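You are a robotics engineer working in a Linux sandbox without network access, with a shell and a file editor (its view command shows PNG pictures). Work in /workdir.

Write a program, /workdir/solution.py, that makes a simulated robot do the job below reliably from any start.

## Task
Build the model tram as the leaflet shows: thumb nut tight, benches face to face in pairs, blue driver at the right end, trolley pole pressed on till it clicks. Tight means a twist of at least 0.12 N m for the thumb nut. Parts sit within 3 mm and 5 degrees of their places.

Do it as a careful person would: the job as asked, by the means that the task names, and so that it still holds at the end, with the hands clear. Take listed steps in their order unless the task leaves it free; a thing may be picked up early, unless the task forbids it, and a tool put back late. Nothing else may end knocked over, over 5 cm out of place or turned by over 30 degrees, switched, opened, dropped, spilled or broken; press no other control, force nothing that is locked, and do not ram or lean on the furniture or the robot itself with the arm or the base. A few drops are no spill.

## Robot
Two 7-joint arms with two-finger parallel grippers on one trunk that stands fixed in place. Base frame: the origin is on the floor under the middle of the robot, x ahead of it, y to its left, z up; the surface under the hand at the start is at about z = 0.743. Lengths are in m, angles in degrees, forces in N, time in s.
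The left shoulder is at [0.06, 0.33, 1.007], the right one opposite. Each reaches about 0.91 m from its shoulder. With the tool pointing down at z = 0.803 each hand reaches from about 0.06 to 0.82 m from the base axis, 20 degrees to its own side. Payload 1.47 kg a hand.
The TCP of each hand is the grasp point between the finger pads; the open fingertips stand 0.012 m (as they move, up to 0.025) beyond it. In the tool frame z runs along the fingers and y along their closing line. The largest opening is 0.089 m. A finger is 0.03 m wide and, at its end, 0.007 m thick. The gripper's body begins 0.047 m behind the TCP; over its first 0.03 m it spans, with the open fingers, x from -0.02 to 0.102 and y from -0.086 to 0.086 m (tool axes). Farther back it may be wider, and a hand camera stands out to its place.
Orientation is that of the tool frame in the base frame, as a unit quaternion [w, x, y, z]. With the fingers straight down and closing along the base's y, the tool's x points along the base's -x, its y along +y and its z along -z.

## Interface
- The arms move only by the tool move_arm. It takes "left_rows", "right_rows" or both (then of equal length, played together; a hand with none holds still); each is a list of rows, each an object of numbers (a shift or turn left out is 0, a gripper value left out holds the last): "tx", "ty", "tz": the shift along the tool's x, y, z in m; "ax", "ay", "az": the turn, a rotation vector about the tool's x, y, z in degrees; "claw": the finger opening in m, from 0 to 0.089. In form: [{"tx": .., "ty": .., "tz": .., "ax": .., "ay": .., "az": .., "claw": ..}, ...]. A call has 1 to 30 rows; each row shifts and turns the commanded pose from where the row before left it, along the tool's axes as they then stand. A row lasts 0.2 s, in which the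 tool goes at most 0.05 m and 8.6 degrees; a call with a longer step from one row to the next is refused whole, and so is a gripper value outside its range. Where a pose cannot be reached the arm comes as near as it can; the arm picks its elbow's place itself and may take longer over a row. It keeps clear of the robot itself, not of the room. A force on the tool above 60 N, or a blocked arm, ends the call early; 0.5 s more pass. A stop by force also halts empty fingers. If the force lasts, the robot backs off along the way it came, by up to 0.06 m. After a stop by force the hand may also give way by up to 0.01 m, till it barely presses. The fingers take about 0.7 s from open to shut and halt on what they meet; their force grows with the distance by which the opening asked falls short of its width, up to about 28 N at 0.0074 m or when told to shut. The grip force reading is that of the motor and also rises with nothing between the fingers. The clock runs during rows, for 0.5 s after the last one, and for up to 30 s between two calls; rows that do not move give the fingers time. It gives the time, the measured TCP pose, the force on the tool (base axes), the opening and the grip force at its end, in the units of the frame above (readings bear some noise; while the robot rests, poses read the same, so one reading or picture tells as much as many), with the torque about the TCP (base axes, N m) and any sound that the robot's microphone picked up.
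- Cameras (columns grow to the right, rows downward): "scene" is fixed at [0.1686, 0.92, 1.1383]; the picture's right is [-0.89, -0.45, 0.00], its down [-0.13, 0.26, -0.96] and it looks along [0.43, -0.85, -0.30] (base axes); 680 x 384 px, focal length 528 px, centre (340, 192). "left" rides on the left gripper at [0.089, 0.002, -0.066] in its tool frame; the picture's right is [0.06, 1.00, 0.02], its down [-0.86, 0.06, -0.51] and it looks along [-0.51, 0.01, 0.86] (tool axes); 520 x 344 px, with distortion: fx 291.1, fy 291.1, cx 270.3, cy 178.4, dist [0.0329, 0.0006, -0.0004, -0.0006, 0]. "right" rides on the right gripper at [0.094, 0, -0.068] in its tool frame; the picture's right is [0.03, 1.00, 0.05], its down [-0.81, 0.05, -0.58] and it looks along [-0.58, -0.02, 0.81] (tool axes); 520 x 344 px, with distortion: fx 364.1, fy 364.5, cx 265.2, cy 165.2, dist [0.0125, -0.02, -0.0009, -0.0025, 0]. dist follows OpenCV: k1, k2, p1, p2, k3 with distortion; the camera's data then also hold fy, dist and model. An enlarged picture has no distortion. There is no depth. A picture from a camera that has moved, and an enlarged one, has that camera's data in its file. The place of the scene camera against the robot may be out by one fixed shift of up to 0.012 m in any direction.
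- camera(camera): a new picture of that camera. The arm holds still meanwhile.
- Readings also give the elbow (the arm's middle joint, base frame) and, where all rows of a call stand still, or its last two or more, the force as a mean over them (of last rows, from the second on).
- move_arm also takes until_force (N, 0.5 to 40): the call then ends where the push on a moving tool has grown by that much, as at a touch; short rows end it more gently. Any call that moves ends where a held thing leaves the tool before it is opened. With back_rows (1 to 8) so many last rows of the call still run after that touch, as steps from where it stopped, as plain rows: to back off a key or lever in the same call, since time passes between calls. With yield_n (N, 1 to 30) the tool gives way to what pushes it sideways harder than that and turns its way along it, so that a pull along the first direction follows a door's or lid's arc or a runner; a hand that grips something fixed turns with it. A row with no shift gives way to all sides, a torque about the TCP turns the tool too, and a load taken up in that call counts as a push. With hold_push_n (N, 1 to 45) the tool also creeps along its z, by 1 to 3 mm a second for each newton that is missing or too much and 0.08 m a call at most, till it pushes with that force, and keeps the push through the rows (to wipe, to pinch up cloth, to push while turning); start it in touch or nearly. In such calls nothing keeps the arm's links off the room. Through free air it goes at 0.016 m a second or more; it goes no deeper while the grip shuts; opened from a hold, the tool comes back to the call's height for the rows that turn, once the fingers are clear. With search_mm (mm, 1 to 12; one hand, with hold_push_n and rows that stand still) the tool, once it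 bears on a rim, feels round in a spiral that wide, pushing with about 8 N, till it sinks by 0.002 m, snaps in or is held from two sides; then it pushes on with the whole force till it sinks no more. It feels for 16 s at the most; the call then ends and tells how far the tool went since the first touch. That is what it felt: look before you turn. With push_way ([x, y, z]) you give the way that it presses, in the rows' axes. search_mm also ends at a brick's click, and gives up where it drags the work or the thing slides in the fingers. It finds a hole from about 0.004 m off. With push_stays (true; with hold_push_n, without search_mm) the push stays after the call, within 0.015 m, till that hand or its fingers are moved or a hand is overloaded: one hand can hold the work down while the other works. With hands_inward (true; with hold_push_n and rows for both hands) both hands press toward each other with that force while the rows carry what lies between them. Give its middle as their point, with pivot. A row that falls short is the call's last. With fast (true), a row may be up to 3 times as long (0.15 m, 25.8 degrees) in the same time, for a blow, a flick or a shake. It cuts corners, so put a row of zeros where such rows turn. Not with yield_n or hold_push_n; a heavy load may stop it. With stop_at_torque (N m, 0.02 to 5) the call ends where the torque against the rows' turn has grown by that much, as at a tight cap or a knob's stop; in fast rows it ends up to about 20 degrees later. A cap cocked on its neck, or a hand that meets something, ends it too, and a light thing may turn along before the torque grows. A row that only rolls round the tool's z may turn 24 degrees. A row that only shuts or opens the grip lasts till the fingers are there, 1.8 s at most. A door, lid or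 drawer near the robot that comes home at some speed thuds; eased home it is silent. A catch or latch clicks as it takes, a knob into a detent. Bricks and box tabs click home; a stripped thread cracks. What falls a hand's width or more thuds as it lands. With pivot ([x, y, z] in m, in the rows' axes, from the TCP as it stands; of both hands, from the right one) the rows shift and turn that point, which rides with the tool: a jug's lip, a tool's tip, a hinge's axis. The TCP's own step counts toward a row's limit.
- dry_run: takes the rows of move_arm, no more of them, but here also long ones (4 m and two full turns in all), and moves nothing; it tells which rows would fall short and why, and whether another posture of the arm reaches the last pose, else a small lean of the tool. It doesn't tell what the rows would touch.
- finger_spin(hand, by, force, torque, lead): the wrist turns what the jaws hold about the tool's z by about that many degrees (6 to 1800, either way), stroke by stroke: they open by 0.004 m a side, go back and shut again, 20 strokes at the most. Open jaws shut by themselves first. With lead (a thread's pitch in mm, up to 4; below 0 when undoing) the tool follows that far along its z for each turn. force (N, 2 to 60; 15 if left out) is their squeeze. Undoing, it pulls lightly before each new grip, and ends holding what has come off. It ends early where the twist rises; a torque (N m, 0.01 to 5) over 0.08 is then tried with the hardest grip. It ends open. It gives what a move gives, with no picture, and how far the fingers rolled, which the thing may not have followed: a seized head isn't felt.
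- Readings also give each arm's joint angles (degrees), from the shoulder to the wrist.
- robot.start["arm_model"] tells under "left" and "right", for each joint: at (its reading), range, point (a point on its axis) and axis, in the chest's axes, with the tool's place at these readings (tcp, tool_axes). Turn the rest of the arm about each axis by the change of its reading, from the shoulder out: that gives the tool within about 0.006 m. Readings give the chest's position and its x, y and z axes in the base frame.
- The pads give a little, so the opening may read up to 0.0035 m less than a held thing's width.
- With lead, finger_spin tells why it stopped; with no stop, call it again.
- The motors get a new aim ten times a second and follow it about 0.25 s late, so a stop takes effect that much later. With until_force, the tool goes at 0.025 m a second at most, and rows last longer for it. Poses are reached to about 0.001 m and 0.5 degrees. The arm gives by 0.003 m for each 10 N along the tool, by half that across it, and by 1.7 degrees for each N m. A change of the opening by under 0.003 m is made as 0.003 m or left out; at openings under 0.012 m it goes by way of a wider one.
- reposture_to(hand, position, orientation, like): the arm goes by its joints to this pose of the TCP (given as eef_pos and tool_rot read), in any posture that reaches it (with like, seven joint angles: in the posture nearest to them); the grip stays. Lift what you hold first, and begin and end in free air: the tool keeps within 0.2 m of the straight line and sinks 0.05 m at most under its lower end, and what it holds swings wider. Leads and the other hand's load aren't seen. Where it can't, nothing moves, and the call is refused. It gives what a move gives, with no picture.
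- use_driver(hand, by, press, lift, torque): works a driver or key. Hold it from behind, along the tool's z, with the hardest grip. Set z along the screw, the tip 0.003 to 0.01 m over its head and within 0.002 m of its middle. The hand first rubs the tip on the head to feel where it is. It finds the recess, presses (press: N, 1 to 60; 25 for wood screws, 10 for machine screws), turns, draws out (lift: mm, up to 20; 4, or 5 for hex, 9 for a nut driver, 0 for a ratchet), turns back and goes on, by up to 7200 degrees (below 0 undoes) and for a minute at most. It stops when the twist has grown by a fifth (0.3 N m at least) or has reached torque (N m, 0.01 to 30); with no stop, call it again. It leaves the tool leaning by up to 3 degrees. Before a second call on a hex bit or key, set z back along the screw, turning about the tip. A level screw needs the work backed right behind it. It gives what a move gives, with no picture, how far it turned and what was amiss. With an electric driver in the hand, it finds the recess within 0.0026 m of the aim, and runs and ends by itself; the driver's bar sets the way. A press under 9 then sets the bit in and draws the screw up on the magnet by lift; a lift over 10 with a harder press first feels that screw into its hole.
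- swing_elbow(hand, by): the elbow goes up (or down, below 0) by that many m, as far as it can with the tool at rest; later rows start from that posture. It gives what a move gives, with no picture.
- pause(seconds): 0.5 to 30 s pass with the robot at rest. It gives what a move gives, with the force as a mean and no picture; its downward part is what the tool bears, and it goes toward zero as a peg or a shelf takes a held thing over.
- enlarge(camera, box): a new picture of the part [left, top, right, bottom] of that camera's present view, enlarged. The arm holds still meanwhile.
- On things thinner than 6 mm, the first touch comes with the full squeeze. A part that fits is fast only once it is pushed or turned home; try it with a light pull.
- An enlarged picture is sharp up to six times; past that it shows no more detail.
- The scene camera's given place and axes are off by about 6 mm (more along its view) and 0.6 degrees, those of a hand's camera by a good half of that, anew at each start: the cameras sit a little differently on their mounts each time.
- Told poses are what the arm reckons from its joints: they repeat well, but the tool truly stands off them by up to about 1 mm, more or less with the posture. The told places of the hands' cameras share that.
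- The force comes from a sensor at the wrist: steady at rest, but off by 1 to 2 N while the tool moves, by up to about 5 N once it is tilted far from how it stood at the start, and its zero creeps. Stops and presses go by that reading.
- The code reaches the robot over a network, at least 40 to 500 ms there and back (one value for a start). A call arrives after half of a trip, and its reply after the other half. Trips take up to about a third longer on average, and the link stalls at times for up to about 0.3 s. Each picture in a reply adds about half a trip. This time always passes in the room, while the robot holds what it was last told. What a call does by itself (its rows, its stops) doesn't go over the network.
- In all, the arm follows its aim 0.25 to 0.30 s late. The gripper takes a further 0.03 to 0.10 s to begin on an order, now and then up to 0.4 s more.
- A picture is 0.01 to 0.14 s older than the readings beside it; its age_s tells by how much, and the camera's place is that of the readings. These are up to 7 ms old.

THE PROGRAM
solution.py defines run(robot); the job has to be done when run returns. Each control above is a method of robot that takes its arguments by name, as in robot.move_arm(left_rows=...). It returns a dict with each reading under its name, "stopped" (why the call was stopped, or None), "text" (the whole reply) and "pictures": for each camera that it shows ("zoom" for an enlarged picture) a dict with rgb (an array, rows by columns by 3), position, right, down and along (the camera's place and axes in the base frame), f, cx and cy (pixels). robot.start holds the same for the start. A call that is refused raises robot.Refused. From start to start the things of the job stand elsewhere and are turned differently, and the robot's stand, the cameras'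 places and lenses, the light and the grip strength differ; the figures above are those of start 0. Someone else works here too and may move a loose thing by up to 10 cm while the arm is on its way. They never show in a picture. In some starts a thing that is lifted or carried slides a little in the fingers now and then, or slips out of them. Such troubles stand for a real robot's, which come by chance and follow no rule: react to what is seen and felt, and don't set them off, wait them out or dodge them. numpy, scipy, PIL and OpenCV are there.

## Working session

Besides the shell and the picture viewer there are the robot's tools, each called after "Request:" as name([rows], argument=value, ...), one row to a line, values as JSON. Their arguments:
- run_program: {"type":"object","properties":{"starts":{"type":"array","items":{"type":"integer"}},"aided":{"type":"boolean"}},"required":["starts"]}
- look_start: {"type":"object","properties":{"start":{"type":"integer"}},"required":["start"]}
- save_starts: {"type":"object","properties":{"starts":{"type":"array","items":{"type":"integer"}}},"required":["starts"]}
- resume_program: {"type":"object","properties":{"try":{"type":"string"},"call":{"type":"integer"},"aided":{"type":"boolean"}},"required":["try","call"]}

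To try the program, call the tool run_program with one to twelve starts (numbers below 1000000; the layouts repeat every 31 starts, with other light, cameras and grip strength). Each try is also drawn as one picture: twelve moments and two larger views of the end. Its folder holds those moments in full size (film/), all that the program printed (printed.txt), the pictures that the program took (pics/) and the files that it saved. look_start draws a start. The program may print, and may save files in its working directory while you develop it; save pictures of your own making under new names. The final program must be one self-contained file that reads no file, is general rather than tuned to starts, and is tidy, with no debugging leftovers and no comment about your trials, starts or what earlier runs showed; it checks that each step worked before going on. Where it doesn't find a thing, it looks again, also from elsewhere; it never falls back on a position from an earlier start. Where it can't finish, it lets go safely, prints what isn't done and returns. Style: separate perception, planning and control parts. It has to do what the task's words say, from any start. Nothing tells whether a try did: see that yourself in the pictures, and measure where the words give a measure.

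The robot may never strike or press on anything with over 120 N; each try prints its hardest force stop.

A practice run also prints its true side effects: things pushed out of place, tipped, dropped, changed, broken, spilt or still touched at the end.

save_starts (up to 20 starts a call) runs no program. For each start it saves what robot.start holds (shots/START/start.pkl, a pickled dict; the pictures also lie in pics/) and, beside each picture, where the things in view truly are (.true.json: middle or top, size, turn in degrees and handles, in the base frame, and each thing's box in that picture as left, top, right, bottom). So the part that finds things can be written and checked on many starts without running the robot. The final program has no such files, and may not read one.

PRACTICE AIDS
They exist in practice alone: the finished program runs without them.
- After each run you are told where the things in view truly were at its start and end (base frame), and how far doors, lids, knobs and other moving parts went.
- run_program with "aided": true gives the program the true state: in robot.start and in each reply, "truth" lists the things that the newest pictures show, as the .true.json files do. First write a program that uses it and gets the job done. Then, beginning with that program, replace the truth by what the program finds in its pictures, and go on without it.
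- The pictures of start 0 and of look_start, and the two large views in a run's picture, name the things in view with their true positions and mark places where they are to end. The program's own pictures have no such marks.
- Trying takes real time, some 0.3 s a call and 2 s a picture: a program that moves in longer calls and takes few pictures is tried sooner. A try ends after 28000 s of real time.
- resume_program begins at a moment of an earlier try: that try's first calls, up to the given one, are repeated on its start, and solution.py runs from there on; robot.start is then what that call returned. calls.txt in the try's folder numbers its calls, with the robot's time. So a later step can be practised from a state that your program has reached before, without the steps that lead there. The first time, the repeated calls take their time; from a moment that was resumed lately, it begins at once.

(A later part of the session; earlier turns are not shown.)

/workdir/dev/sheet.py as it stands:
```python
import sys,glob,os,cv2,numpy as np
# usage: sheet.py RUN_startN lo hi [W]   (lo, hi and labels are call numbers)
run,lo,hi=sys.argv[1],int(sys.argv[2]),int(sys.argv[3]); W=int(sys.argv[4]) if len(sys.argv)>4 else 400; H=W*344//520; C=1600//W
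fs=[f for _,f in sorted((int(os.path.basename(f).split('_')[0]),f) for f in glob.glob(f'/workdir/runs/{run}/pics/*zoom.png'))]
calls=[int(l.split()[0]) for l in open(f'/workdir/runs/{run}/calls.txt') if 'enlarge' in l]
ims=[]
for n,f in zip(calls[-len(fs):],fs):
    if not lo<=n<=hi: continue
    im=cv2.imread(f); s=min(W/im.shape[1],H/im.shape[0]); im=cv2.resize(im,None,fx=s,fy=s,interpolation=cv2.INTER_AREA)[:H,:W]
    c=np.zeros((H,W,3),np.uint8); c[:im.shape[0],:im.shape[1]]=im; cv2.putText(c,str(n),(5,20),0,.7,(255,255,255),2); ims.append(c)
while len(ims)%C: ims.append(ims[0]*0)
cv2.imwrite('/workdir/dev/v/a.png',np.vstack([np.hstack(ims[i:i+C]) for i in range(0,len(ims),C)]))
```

```bash
cd /workdir && python3 -c "
import cv2,numpy as np,glob,os
for k,rng in enumerate([range(222,228),range(228,234)]):
    rows=[]
    for s in rng:
        fs=[f for _,f in sorted((int(os.path.basename(f).split('_')[0]),f) for f in glob.glob(f'runs/078_start{s}/pics/*.png'))]
        ims=[cv2.resize(cv2.imread(f),(390,260),interpolation=cv2.INTER_AREA) for f in fs[-4:]]
        r=np.hstack(ims); cv2.putText(r,str(s),(5,25),0,.9,(0,0,255),2); rows.append(r)
    cv2.imwrite(f'dev/v/last{k}.png',np.vstack(rows))
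"; cat src/j_job.py
```

```text
# ======================================================================================
# The job
# ======================================================================================

class Job:
    """Takes the leaflet's steps in their order, trying each again after a setback."""
    ROUGH_TABLE_LEVEL = 743.0

    def __init__(self, robot):
        self.robot, self.world = robot, World(Table(self.ROUGH_TABLE_LEVEL))
        self.rig = Rig(robot, self.world)
        self.eyes = Eyes(self.rig, self.world)
        self.hands = Hands(self.rig, self.eyes, self.world)
        self.failed, self.is_pole_fixed = [], False

    def build(self):
        self.persist(self.look_around)
        self.persist(self.set_up_plinth)
        self.assemble()

    def assemble(self):
        for seat in SEATS:
            if seat.kind == 'roof':
                self.world.doubt_model()
            self.persist(functools.partial(self.advance, seat))
        self.persist(functools.partial(self.hands.press_on, SEATS[-1]), 5)
        self.is_pole_fixed = True
        self.world.doubt_model()
        self.persist(functools.partial(self.advance, SEATS[-1]))

    def persist(self, step, tries=40):
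        """Repeats a step till it tells that it is done, clearing up after each setback."""
        self.failed, pending, dead_ends = [], [], 0
        for _ in range(tries):
            try:
                if pending:
                    self.recover(pending)
                    pending = []
                if step():
                    return
            except (Setback, self.robot.Refused) as setback:
                print('Setback:', setback)
                pending.append(setback)
                dead_ends += isinstance(setback, Stuck)
            if dead_ends > 2:
                break
        raise GiveUp('a step keeps failing')

    def recover(self, setbacks):
        """Frees the hands, and looks at what may have changed."""
        first, world = setbacks[0], self.world
        lost = [(setback.kind, setback.point) for setback in setbacks if isinstance(setback, Lost)]
        laden = [arm for arm in self.rig.arms.values() if arm.load]
        scenes = [point for _, point in lost] + [arm.carried.middle for arm in laden]
        unsure = [self.hands.put_away(self.rig.use(arm.side), len(setbacks) > 2) for arm in laden]
        if len(setbacks) > 2 or isinstance(first, Changed):
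            return
        if isinstance(first, Stuck):
            unsure += world.distrust(world.of_kind(first.kind))
        elif not lost:
            unsure += world.distrust([plan.body for plan, _ in self.failed[-1:] if plan.body in world.loose])
        if world.model:
            if any(norm((point - world.model['plinth'].middle)[:2]) < 220 for point in scenes):
                world.doubt_model()
            self.eyes.find_model()
        for kind, point in lost + [(body.kind, body.middle) for body in unsure]:
            self.eyes.search(kind, point)

    def look_around(self):
        self.eyes.get_bearings()
        self.eyes.survey()
        return True

    def find(self, kind):
        """The loose parts of a kind."""
        if not self.world.of_kind(kind):
            self.eyes.search_everywhere(kind)
        for rack in self.world.of_kind('rack'):
            self.eyes.examine(rack)
        if not self.world.of_kind(kind):
            raise Stuck(f'no {kind} can be found', kind)
        for body in self.world.of_kind(kind):
            self.eyes.examine(body)
        return self.world.of_kind(kind)

    def set_up_plinth(self):
        """One move toward having the plinth where both arms can build on it."""
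        world, plinth = self.world, self.find('plinth')[0]
        if self.carry_out(plinth_moves(world, plinth)):
            return False
        world.loose.remove(plinth)
        world.model['plinth'], world.reserved = plinth, [plinth_area(plinth.pose)]
        return True

    def inspect(self):
        """Checks the parts in doubt, and looks for those that have left their seats."""
        gone = []
        while self.world.unchecked:
            gone += self.eyes.inspect_model()
        for part in gone:
            self.eyes.search(part.kind, part.middle)

    def advance(self, last):
        """One move toward having all parts up to some seat built in; tells whether there was nothing left to do."""
        self.inspect()
        seat = next((seat for seat in SEATS[:SEATS.index(last) + 1] if seat.name not in self.world.model), None)
        if seat:
            self.work_on(seat)
        return seat is None

    def work_on(self, seat):
        world = self.world
        for body in self.find(seat.kind):
            alikes = (body.at(body.pose @ likeness) for likeness in likenesses(seat.kind))
            if seat.kind not in LOOSE_HEIGHTS and any(sits_at(alike, world.place_of(seat)) for alike in alikes):
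                world.loose.remove(body)
                return world.fill(seat)
        if self.is_pole_fixed and seat.kind != 'box':
            raise GiveUp(f'the {seat.name} is out of place, and the trolley pole does not come off again')
        for other in () if self.is_pole_fixed else obstructing(world, seat):
            world.loosen(other)
        if not self.carry_out(next_moves(world, seat), seat):
            raise Stuck(f'there is no way to get at the {seat.kind}', seat.kind)

    def failures(self, plan):
        return sum(old.side == plan.side and norm(gap(tool, plan.tool)) < 12 for old, tool in self.failed)

    def carry_out(self, plans, seat=None):
        """Follows the first plan whose grip has not failed twice, after a look at its part; tells if there is one."""
        plan = next((plan for plan in plans if self.failures(plan) < 2), None)
        if plan and plan.body.examined:
            self.move(plan, seat)
        elif plan:
            self.eyes.examine(plan.body)
        return plan is not None

    def move(self, plan, seat):
        self.failed.append((plan, plan.tool))
        if plan.manner in ('pushing', 'dragging'):
            self.hands.slide(plan)
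            self.eyes.search(plan.body.kind, plan.body.at(plan.goal).middle)
        elif plan.manner == 'drawing':
            self.hands.draw_model(plan)
        elif plan.manner == 'rough':
            self.eyes.search(plan.body.kind, self.hands.put_away(self.hands.take(plan)).middle)
        else:
            self.carry(plan, seat)
            self.failed.pop()

    def carry(self, plan, seat):
        arm = self.hands.take(plan)
        if plan.onward:
            arm, plan = self.hands.hand_over(arm, plan), plan.onward
        if plan.goal is None:
            self.hands.build_in(arm, seat, plan)
        else:
            self.hands.set_down(arm, plan)

    def finish(self):
        """Sets down what is still held, takes both hands clear and tells how the job stands."""
        for arm in sorted(self.rig.arms.values(), key=lambda arm: not arm.load):
            for attempt in range(4):
                with contextlib.suppress(Setback, self.robot.Refused):
                    if arm.load:
                        self.hands.put_away(arm, attempt > 1)
                    self.rig.park(arm)
        for arm in self.rig.arms.values():
            with contextlib.suppress(Setback, self.robot.Refused):
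                self.rig.reach(arm, arm.home)
        missing = [seat.name for seat in SEATS if seat.name not in self.world.model]
        if not self.is_pole_fixed:
            missing.append('pressing the trolley pole on')
        print('Not done: ' + ', '.join(missing) if missing else 'The tram is built.')


def run(robot):
    job = Job(robot)
    try:
        job.build()
    except Exception as reason:  # whatever ends the build, the hands still have to let go and come clear
        print('Giving up:', repr(reason))
    job.finish()
```

View /workdir/dev/v/last0.png

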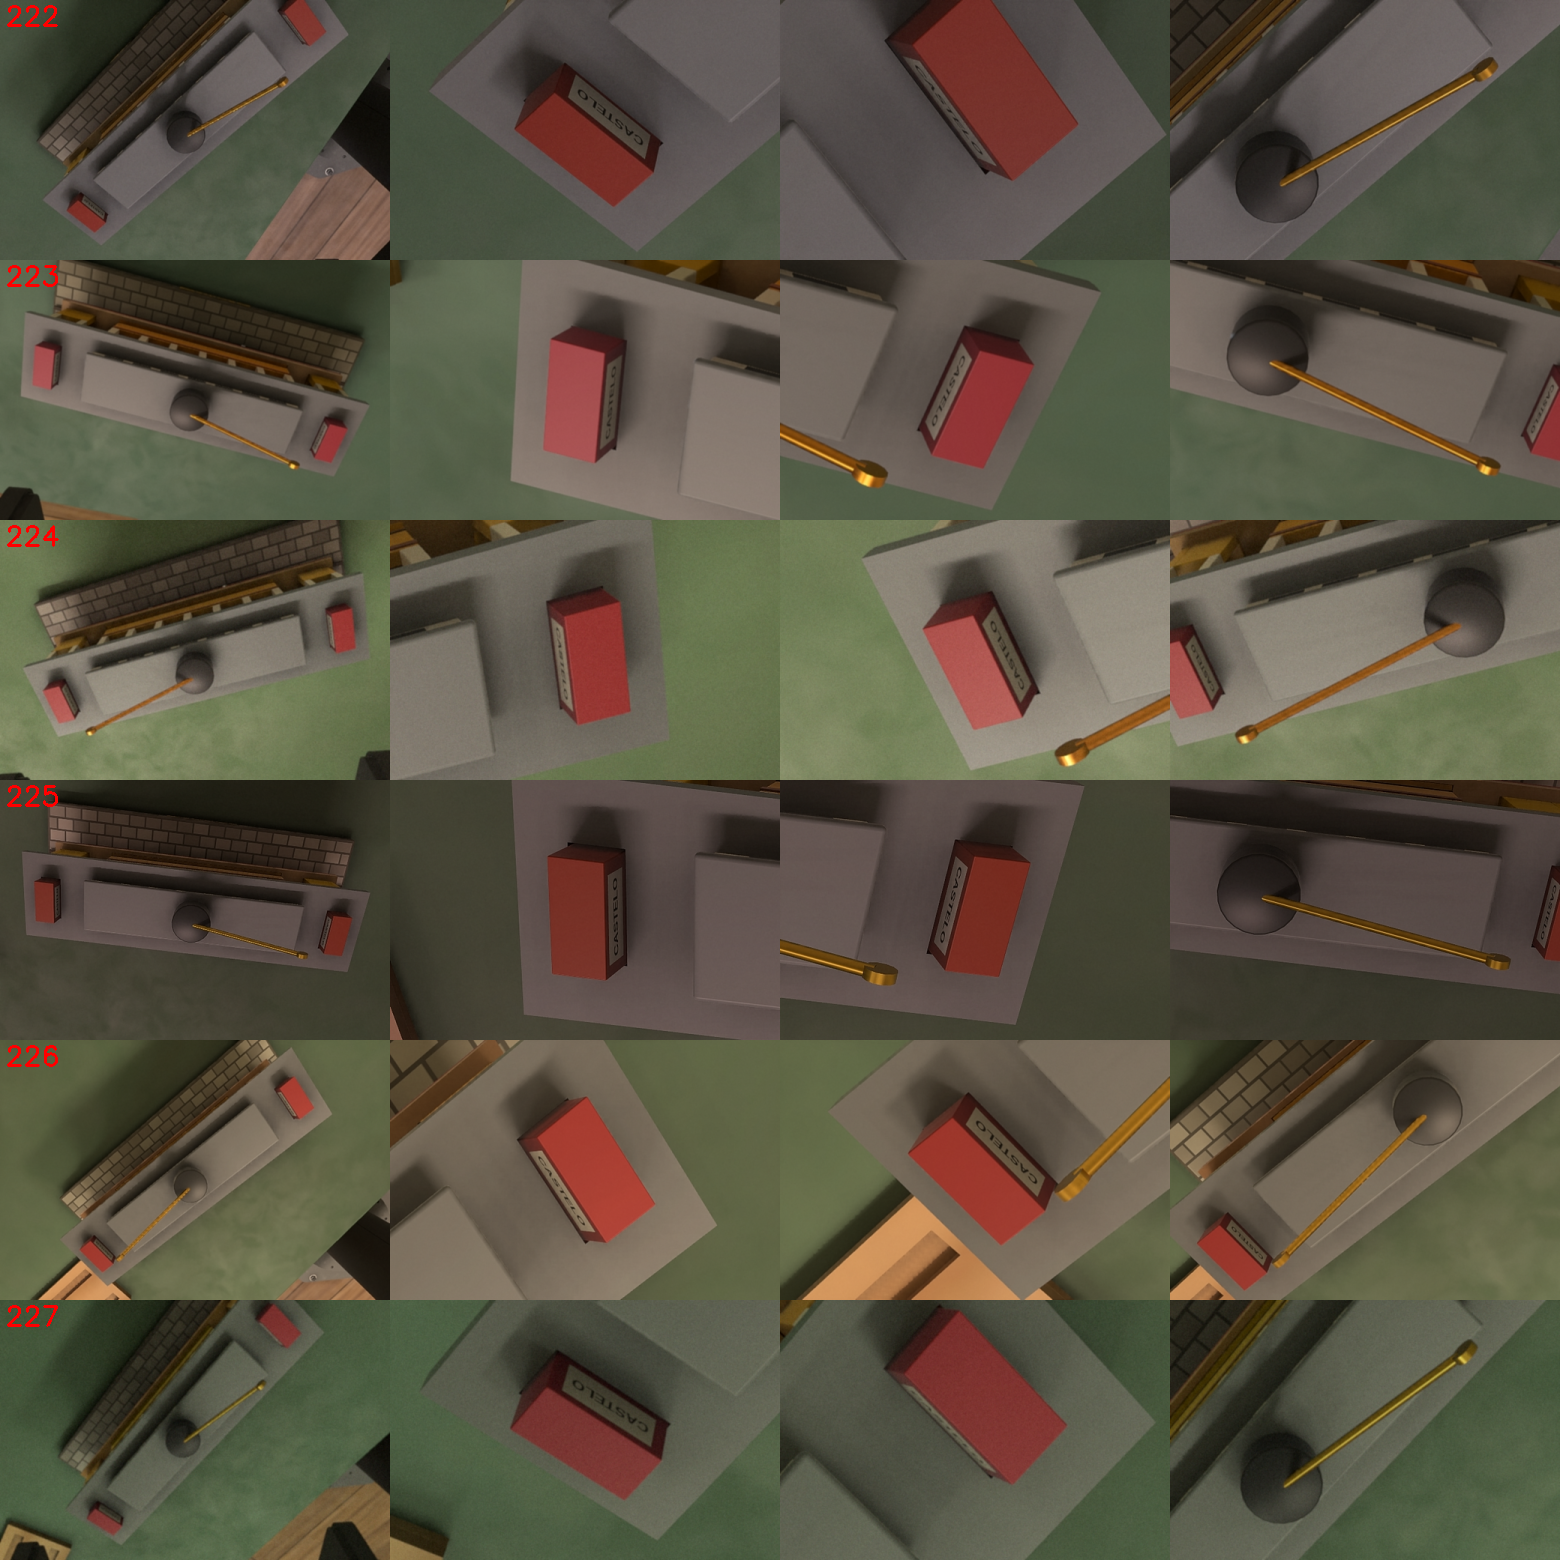

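View /workdir/dev/v/last1.png

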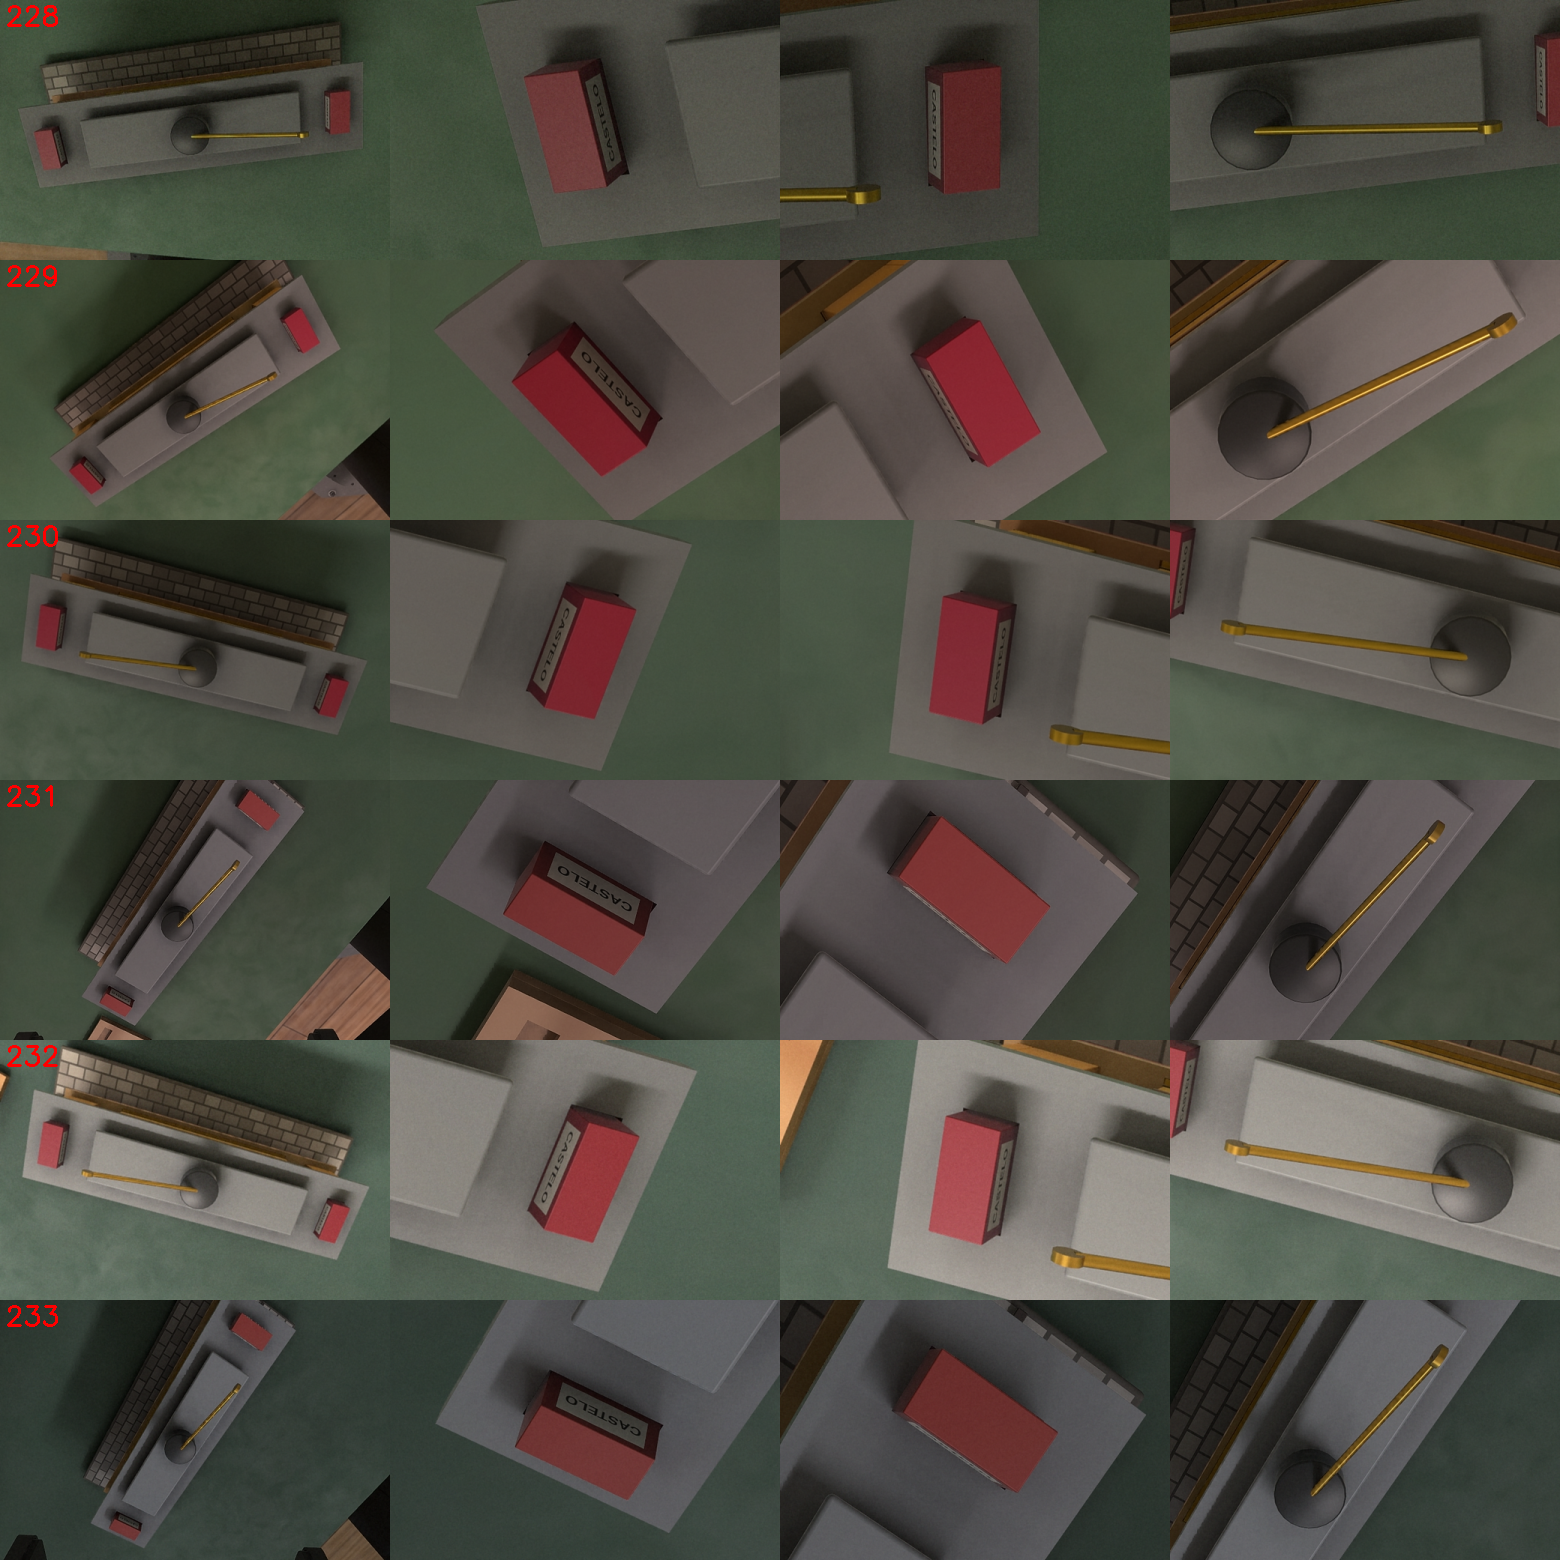

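```bash
cd /workdir && cat src/h_eyes.py
```

```text
# ======================================================================================
# Control: looking at things
# ======================================================================================

class Eyes:
    """Carries the hand cameras to where they are needed and keeps the world up to date."""
    STATIONS = ((60, 90, 15), (290, -90, 22), (500, -90, 5))
    MORE_STATIONS = ((560, -60, 0), (400, 60, 25), (170, -60, 25), (0, 45, 15))
    CALIBRATION_VIEWS = ((115, 25), (70, -12), (20, 30), (-20, -12), (-70, 30), (-115, -5))

    def __init__(self, rig, world):
        self.rig, self.world, self.table = rig, world, world.table
        self.doubted, self.refuted = set(), []

    def _tour(self, sides, stations):
        """Takes each arm to high places over its half of the table, and yields it at each."""
        for side, (y, yaw, tilt) in itertools.product(sides, stations):
            arm, outward = self.rig.use(side), SIDES[side]
            arm.open_wide()
            with contextlib.suppress(Setback):
                self.rig.reach_any(arm, (viewpoint(arm.mount, np.array([620, outward * (y - inward), self.table.level]),
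                                                   490, attitude(outward * yaw, tilt, 17), 0)
                                         for inward in (0, 60, 120)))
                yield arm

    def _circle(self, target, distance, angles, screens=()):
        """Takes the nearer arm around a target, and yields it at each pair of roll and tilt."""
        for around, tilt in angles:
            arm = self.rig.nearest(target)
            arm.open_wide()
            self._look_at(arm, target, distance, heading(target - shoulder(arm.side)) + around, tilt, screens)
            yield arm

    def _look_at(self, arm, target, distance, yaw, tilt, screens=()):
        self.rig.reach_any(arm, viewpoints(self.world.terrain(), arm, target, distance, yaw, tilt, screens))

    def get_bearings(self):
        """Finds the table's outline and height, and calibrates both cameras on the tram's floor."""
        self.table.shots, views, sightings = [], {side: [] for side in SIDES}, []
        for arm in self._tour(SIDES, self.STATIONS):
            arm.correction = np.eye(4)
            evidence = Evidence(arm.picture(), [])
            views[arm.side].append(evidence.view)
            self.table.add(evidence)
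            sightings += [Sighting([evidence], body, AT_ANY_LEVEL) for blob in evidence.blobs()
                          for _, body in guesses(evidence, blob, ['floor'], [self.table.level])[:1]]
        floor = max(sightings, key=lambda sighting: sighting.score + 0.3 * min(0.7, sighting.shown), default=None)
        if not floor or floor.score < 0.62:
            raise Setback("the tram's floor was not seen")
        self.table.outline()
        levels = [self._calibrate(self.rig.use(side), floor.body) for side in reversed(SIDES)]
        for side, arm in self.rig.arms.items():
            for view in views[side]:
                view.pose = view.pose @ arm.correction
        self.table.level = np.mean(levels)
        self.table.outline()

    def _calibrate(self, arm, floor):
        """Corrects an arm's camera from views all around the floor, and returns the height that it lies at."""
        fits = []
        for roll, tilt in self.CALIBRATION_VIEWS:
            yaw = heading(floor.middle - shoulder(arm.side)) + SIDES[arm.side] * roll
            self._look_at(arm, floor.middle, 230 + 4 * max(0, 10 - tilt), yaw, tilt)
            view = arm.picture(floor.hull)
            rough = Fit(floor, [view], freedom=AT_ANY_LEVEL, reach=14)
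            fits.append(Fit(rough.body, [view], freedom=ANY_POSE, reach=2))
            floor = rough.body if fits[-1].quality > 0.6 else floor
        fits = [fit for fit in fits if fit.quality > 0.6]
        if len(fits) < 5:
            raise Setback(f'the {arm.side} camera could not be calibrated')
        arm.correction, pose = calibrate(fits)
        return pose[2, 3]

    def survey(self):
        """Looks over the table, from more places while anything is missing."""
        for arm in self._grand_tour():
            self.scan(arm)
            if not any(map(self.world.is_short_of, COUNTS)):
                return

    def _grand_tour(self):
        return itertools.chain(self._tour(SIDES, self.STATIONS), self._tour(SIDES, self.MORE_STATIONS))

    def search_everywhere(self, kind):
        """Looks all over the table for a missing part, then closely at whatever may be it or hide it."""
        world = self.world
        for surplus in (name for name in COUNTS if len(world.of_kind(name)) > world.left_to_build(name)):
            world.distrust(world.of_kind(surplus))
        self.search(kind)
        spots = [body.middle + 8 * Z for body in world.loose if body.kind in FIXTURES]
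        if 'floor' in world.model:
            spots += list(apply(world.model['floor'].pose,
                                [(x, y, 15 - abs(y)) for y in (0, -40, 40) for x in (-75, 0, 75)]))
        for spot in spots:
            if not world.of_kind(kind):
                self._follow_up(kind, spot, 40)

    def search(self, kind, point=None):
        """Looks around a point, or else from all stations, for a missing part that may lie any way and on anything."""
        world, leads, followed = self.world, [], []
        self.doubted.add(kind)
        if point is not None:
            point = np.r_[point[:2], world.terrain().height(point) + 12]
            leads.append((0.3, point))
        for arm in self._grand_tour() if point is None else self._circle(point, 350, ((60, 15), (-60, 15), (0, 15))):
            evidence = self.scan(arm)
            leads += clues(evidence, kind, self.table) if world.is_short_of(kind) else []
            new = (spot for strength, spot in sorted(leads, key=lambda lead: -lead[0]) if strength > 0.2
                   and all(norm(spot - old) > 15 + SHAPES[kind].radius / 4 for old in followed))
            for spot in itertools.islice(new, 2):
                if world.is_short_of(kind):
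                    followed.append(spot)
                    self._follow_up(kind, spot)
            if not world.is_short_of(kind) or point is None and world.of_kind(kind):
                return

    def _follow_up(self, kind, spot, spread=15):
        body = self._pin_down(kind, spot, spread + SHAPES[kind].radius / 2)
        if body:
            body.examined = kind not in MARKS
            self.world.note(body)

    def _pin_down(self, kind, spot, spread, supposed=None):
        """Looks at a spot from three sides, and returns the part that lies there in whatever way, or None."""
        world, level, radius = self.world, self.table.level, SHAPES[kind].radius
        around = spot + (radius + spread + 8) * np.vstack([np.eye(3), -np.eye(3)])
        evidences = [Evidence(arm.picture(around), world.known(supposed))
                     for arm in self._circle(spot, 200 + radius, ((100, -15), (0, 0), (-100, -15)),
                                             world.model.values())]
        guessed = likely_poses(evidences, kind, spot, spread, level) + ([supposed.pose] if supposed else [])
        guessed += [place for place in world.free_places(kind) if norm(place[:2, 3] - spot[:2]) < spread + 10]
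        body = find_in_any_pose(evidences, kind, guessed, level)
        ground = Terrain(self.table, [*world.loose, *world.model.values()])
        is_borne = body and ground.above(apply(body.pose, body.shape.skin), 8) < 6
        return body.at(at_rest(body, level)) if is_borne else None

    def scan(self, arm):
        """Takes in all that a camera sees from where it is, and returns the evidence of its wide view."""
        world, level = self.world, self.table.level
        wide = Evidence(arm.picture(), world.known())
        world.loose = [body for body in world.loose if not wide.denies(body)]
        kinds = [kind for kind in COUNTS if world.left_to_build(kind)]
        wide.explain(world.known())
        for blob in wide.blobs():
            spot = wide.view.on_level(blob.mean(0), level)
            if not wide.is_worth_a_look(blob, spot) or self.table.edge_gap(spot) < 0:
                continue
            corners = wide.view.on_level([blob.min(0) - 10, blob.max(0) + 10], level)
            close = Evidence(arm.picture(corners), world.known())
            for body in recognise(close, kinds, level):
                if (world.is_short_of(body.kind) or not self.doubted) and not any(map(body.is_same, self.refuted)):
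                    world.note(body)
            wide.explain(world.known())
            if wide.covered[blob[:, 1], blob[:, 0]].mean() < 0.2 \
                    and any(close.sharpness(b) > 0.4 for b in close.main_blobs()):
                world.note(stray(wide.view, blob, level))
        return wide

    def doubt(self, body):
        self.doubted.add(body.kind)
        body.examined = False

    def examine(self, body):
        """Looks closer where needed: at how a part that may have fallen lies, at a mark, or into the rack."""
        if body.examined:
            return
        if body.kind in (*self.doubted, 'pole'):
            found = self._pin_down(body.kind, body.middle, 12, body)
            if not found:
                self.refuted.append(body)
                self._give_up_on(body)
            body.pose = found.pose
        if body.kind in MARKS:
            self._read_mark(body)
        if body.kind == 'rack':
            self._check_slots(body)
        body.examined = True

    def _give_up_on(self, body):
        self.world.forget(body)
        raise Lost(f'the {body.kind} is not where it was', body.kind, body.middle)

    def _fit_or_forget(self, body, views, freedom, reach):
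        others = self.world.known(body)
        lead = 0.1 if body.kind == 'pole' else 0.04
        fit = likelier(Fit(body, views, others, freedom, 2), Fit(body, views, others, freedom, reach), lead)
        paints, _ = Evidence(views[-1], others).rate(fit.body)
        if fit.quality + paints < 1.15 or fit.quality < (0.45 if body.kind in self.doubted else 0.55):
            self._give_up_on(body)
        return fit.pose

    def _read_mark(self, body):
        arm = self.rig.nearest(body.middle)
        arm.open_wide()
        outward = heading(body.middle - shoulder(arm.side))
        for face in sorted(ENDS, key=lambda face: abs(abs(wrap(heading(face * body.pose[:3, 1]) - outward)) - 110)):
            self._look_at(arm, apply(body.pose, face * body.shape.high * Y), 240, heading(face * body.pose[:3, 1]), 0)
            view, others = arm.picture(body.surroundings(6)), self.world.known(body)
            body.pose = self._fit_or_forget(body, [view], RESTING, 5)
            front, back = sorted((body.pose, body.pose @ ABOUT_FACE[body.kind]),
                                 key=lambda p: apply(inv(p), view.eye)[1])
            strength = mark_strength(view, body.at(front), others)
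            if strength is not None:
                body.pose = Fit(body.at(front if strength > 0.3 else back), [view], others, RESTING, 2).pose
                return
        raise Setback(f'the front of the {body.kind} cannot be seen')

    def _check_slots(self, rack):
        arm = self.rig.nearest(rack.middle)
        arm.open_wide()
        outward = heading(rack.middle - shoulder(arm.side))
        self._look_at(arm, rack.middle, 260, outward + wrap(2 * (heading(rack.pose[:, 1]) - outward)) / 2, 0)
        self.world.forget(rack)
        evidence = Evidence(arm.picture(rack.surroundings(55)), self.world.known())
        best = max((Sighting([evidence], Body('rack', rack.pose, shape), reach=7)
                    for shape in VARIANTS['rack'] + VARIANTS['full rack']), key=lambda sighting: sighting.score)
        for body in best.body.members() if best.is_sound else ():
            body.examined = body.kind == 'rack'
            self.world.note(body)

    def locate(self, arm, body):
        """Finds the exact pose of a loose body in front of the hand."""
        looks_round = body.kind in FIGURES and abs(body.pose[2, 2]) > 0.9
        freedom = RESTING * (1, 1, 1, 1, 1, 0.001 if looks_round else 1)
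        body.pose = self._fit_or_forget(body, [arm.picture(body.surroundings(10))], freedom, 7)

    def find_model(self):
        """Looks for the model from high above, in case that it was moved."""
        self.world.ground_model()
        model, others = self.world.assembly('plinth', True)
        for arm in self._circle(model.middle, 420, ((0, 15), (50, 15), (-50, 15))):
            sighting = find_again(Evidence(arm.picture(), others), model)
            if sighting.is_sound:
                self.world.move_model(self.world.model['plinth'], sighting.body.pose)
                return
        raise Stuck('the model cannot be found', 'plinth')

    def check_load(self, arm, views, freedom=IN_FINGERS):
        """Finds how the held part sits in the fingers; it may have slid."""
        held, others, axes = arm.carried, self.world.known(), arm.pose[:3, :3]
        best = likelier(Fit(held, views, others, freedom, 2, axes), Fit(held, views, others, SLIDING, 10, axes), 0.08)
        if best.quality < 0.35 or not arm.holds():
            raise Setback(f'the {held.kind} does not sit right in the fingers')
        arm.load.pose = inv(arm.pose) @ best.pose

    def line_up(self, arm, seat, first):
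        """Finds, in the same pictures, the held part and what it goes on."""
        if first:
            self.world.ground_model()
        (base, others), held = self.world.assembly(seat.base), arm.carried
        views = [arm.picture()]
        if held.shape.radius < 50:
            views.append(arm.picture(np.vstack([held.hull, held.at(self.world.place_of(seat)).surroundings(8)])))
        self.check_load(arm, views)
        fit = Fit(base, views, [*others, arm.carried], *((NUDGED, 6) if first else (UNMOVED, 1.5)))
        if first and fit.quality < 0.55:
            raise Lost('the model is not where it was', 'plinth', base.middle)
        if first or fit.quality > 0.55 and seat.kind != 'pole':
            self.world.move_model(self.world.model[seat.base], fit.pose)
        if seat.kind == 'pole':
            arm.load.pose = inv(arm.pose) @ swivelled(views[-1], arm.carried)
            self._find_pin(views[-1], arm.carried, 6 if first else 1)

    def _find_pin(self, view, pole, reach):
        """Shifts the model to where the roof's pin shows; the roof's grey edges are easily mistaken for shadows."""
        roof = self.world.model['roof']
        bare = Body('roof', roof.pose, Shape([solid for solid in roof.shape.solids if solid is not ROOF_PIN]))
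        fit = Fit(Body('roof', roof.pose, Shape([ROOF_PIN])), [view], [bare, pole], SHIFTED, reach)
        if fit.quality > 0.7 and fit.count > 25:
            self.world.move_model(roof, fit.pose)

    def floor_skew(self, arm, helper):
        """Finds the floor and the plinth each by itself; returns the angle between them, zero if it does not show."""
        world, view = self.world, arm.picture()
        floor, plinth = (Fit(world.model[name], [view], [*world.known(world.model[name]), helper.hand], NUDGED, 6)
                         for name in ('floor', 'plinth'))
        if min(floor.quality, plinth.quality) < 0.6:
            return 0.0
        world.move_model(world.model['floor'], floor.pose)
        world.model['plinth'].pose = shift(*(floor.pose - plinth.pose)[:2, 3]) @ plinth.pose
        return wrap(heading(floor.pose[:, 0]) - heading(plinth.pose[:, 0]))

    def check_heading(self, arm, seat):
        """Makes sure that the pole points along the roof; once it has clicked, it no longer turns."""
        pole = self.world.model[seat.name]
        view = arm.picture(pole.surroundings(15))
        fit = Fit(pole.at(shift(z=LOOSE_HEIGHTS['pole']) @ pole.pose), [view], self.world.known(pole), SEATED, 2)
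        pose = swivelled(view, fit.body)
        if fit.quality > 0.5 and abs(gap(pose, pole.pose)[5]) > 2.2:
            self.world.loosen(seat).pose = pose
            raise Changed(f'the {seat.name} points aside')

    def check_seated(self, arm, seat):
        """Makes sure that a part which was let go sits in its place."""
        part = self.world.model[seat.name]
        if not self._is_seated(seat, [arm.picture(part.surroundings(20))]):
            self.find_model()
            if not self._is_seated_after_all(seat):
                del self.world.model[seat.name]
                raise Lost(f'the {seat.name} does not sit in its place', seat.kind, part.middle)

    def inspect_model(self):
        """Looks at the parts in doubt; strikes those that have left their seats from the model, and returns them.

        What these held in place is then in doubt in its turn."""
        world, whole = self.world, []
        views = {seat: [] for seat in world.unchecked if seat.name in world.model}
        if views:
            world.ground_model()
            model, others = world.assembly('plinth', True)
            for arm in self._circle(model.middle, 290, ((90, 22), (-30, 8))):
                whole.append(arm.picture(model.hull))
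                for seat in views:
                    views[seat].append(arm.picture(world.model[seat.name].surroundings(12)))
            world.move_model(world.model['plinth'], Fit(model, whole, others, NUDGED, 6).pose)
        doubtful = [seat for seat in views if self._is_amiss(world.model[seat.name], views[seat])]
        if doubtful:
            self.find_model()
        gone = [seat for seat in doubtful if not self._is_seated_after_all(seat)]
        world.unchecked = [seat for seat in SEATS if any(SECURED_BY.get(seat.kind) == other.name for other in gone)]
        return [world.model.pop(seat.name) for seat in gone]

    def _is_amiss(self, part, views):
        return not all(is_hidden(view, part, self.world.known(part)) for view in views) and not self._sits(part, views)

    def _is_seated_after_all(self, seat):
        part = self.world.model[seat.name]
        return self._is_seated(seat, [arm.picture(part.surroundings(20))
                                      for arm in self._circle(part.middle, 230, ((60, 10), (-60, 10)))])

    def _is_seated(self, seat, views):
        world, part = self.world, self.world.model[seat.name]
        world.ground_model()
        base, others = world.assembly(seat.base, but=part)
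        below = Fit(base, views, others, NUDGED, 4)
        if below.quality > 0.5 and below.count > 80:
            world.move_model(world.model[seat.base], below.pose)
        fit = self._sits(part, views)
        if fit:
            part.pose = shift(*fit.pose[:2, 3], part.pose[2, 3]) @ turn(Z * (heading(fit.pose[:, 1]) - 90))
        return bool(fit)

    def _sits(self, part, views):
        """The fit of a part of the model if views show it where it belongs, else None."""
        others = self.world.known(part)
        snug, free = Fit(part, views, others, SEATED, 2), Fit(part, views, others, LET_GO, 5)
        fit = likelier(snug, free, 0.15)
        is_sound = fit.quality > 0.5 and fit.quality_along(part.pose[:3, 0]) > 0.42
        is_level = abs(free.pose[2, 0]) * part.shape.high[0] < 1.5
        return fit if is_sound and is_level and sits_at(fit.body, part.pose) else None
```

```bash
cd /workdir && head -5 runs/078_start228/calls.txt | cut -c1-200; grep -n "finger_spin" runs/078_start228/calls.txt | cut -c1-120; for t in 550 838 1274 1746 2261; do awk -v t=$t '{for(i=1;i<=NF;i++) if($i ~ /^[0-9]+\.[0-9]$/){ if($i+0>t){print; exit}; break}}' runs/078_start228/calls.txt | cut -c1-100; done
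```

```text
1 0.1 s dry_run
2 1.1 s move_arm
3 2.4 s move_arm
4 3.6 s move_arm
5 5.5 s reposture_to
357 552.6 s move_arm
534 839.6 s move_arm
813 1275.3 s move_arm
1111 1747.2 s reposture_to
1404 2261.4 s move_arm
```

```bash
cd /workdir && python3 dev/sheet.py 078_start228 400 720 260; python3 -c "
from PIL import Image; print(Image.open('dev/v/a.png').size)"
```

```text
(1560, 1548)
```

View /workdir/dev/v/a.png

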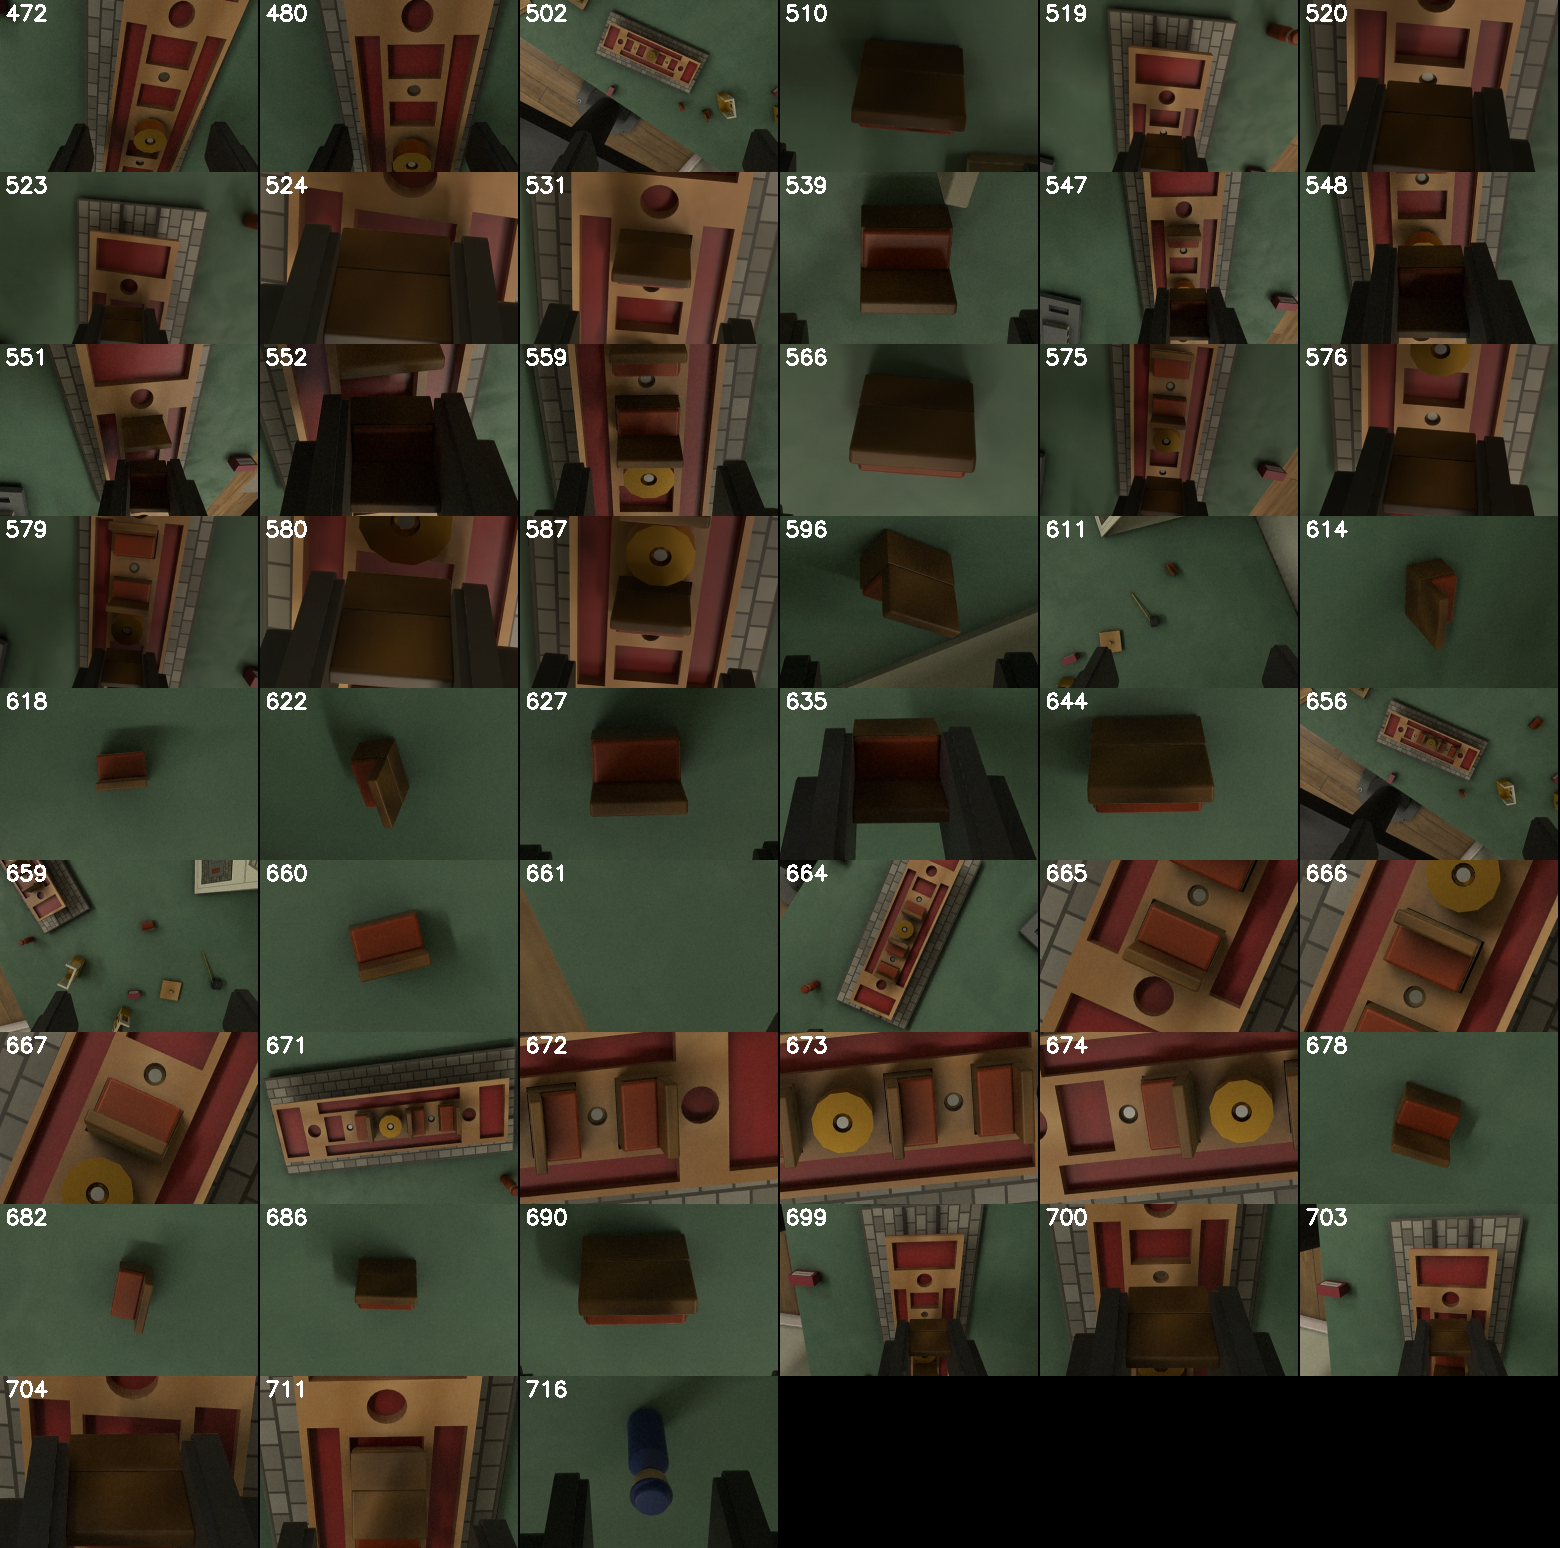

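```bash
cd /workdir && sed -n 686,716p runs/078_start228/calls.txt; python3 dev/sheet.py 078_start228 690 735 520; cp dev/v/a.png dev/v/b.png;  python3 dev/sheet.py 078_start228 736 1000 260
```

```text
686 1077.8 s enlarge
687 1084.0 s move_arm
688 1084.1 s dry_run
689 1086.4 s move_arm
690 1086.4 s enlarge
691 1088.3 s move_arm
692 1090.7 s move_arm
693 1092.1 s move_arm
694 1093.1 s move_arm
695 1094.5 s move_arm
696 1094.7 s dry_run
697 1098.9 s move_arm
698 1102.5 s move_arm
699 1102.6 s enlarge
700 1102.7 s enlarge
701 1104.7 s move_arm
702 1106.5 s move_arm
703 1106.6 s enlarge
704 1106.7 s enlarge
705 1108.5 s move_arm
706 1110.3 s move_arm
707 1115.7 s move_arm
708 1117.0 s move_arm
709 1118.0 s move_arm
710 1119.7 s move_arm
711 1119.7 s enlarge
712 1121.1 s move_arm
713 1121.2 s dry_run
714 1124.4 s move_arm
715 1126.4 s move_arm
716 1126.5 s enlarge
```

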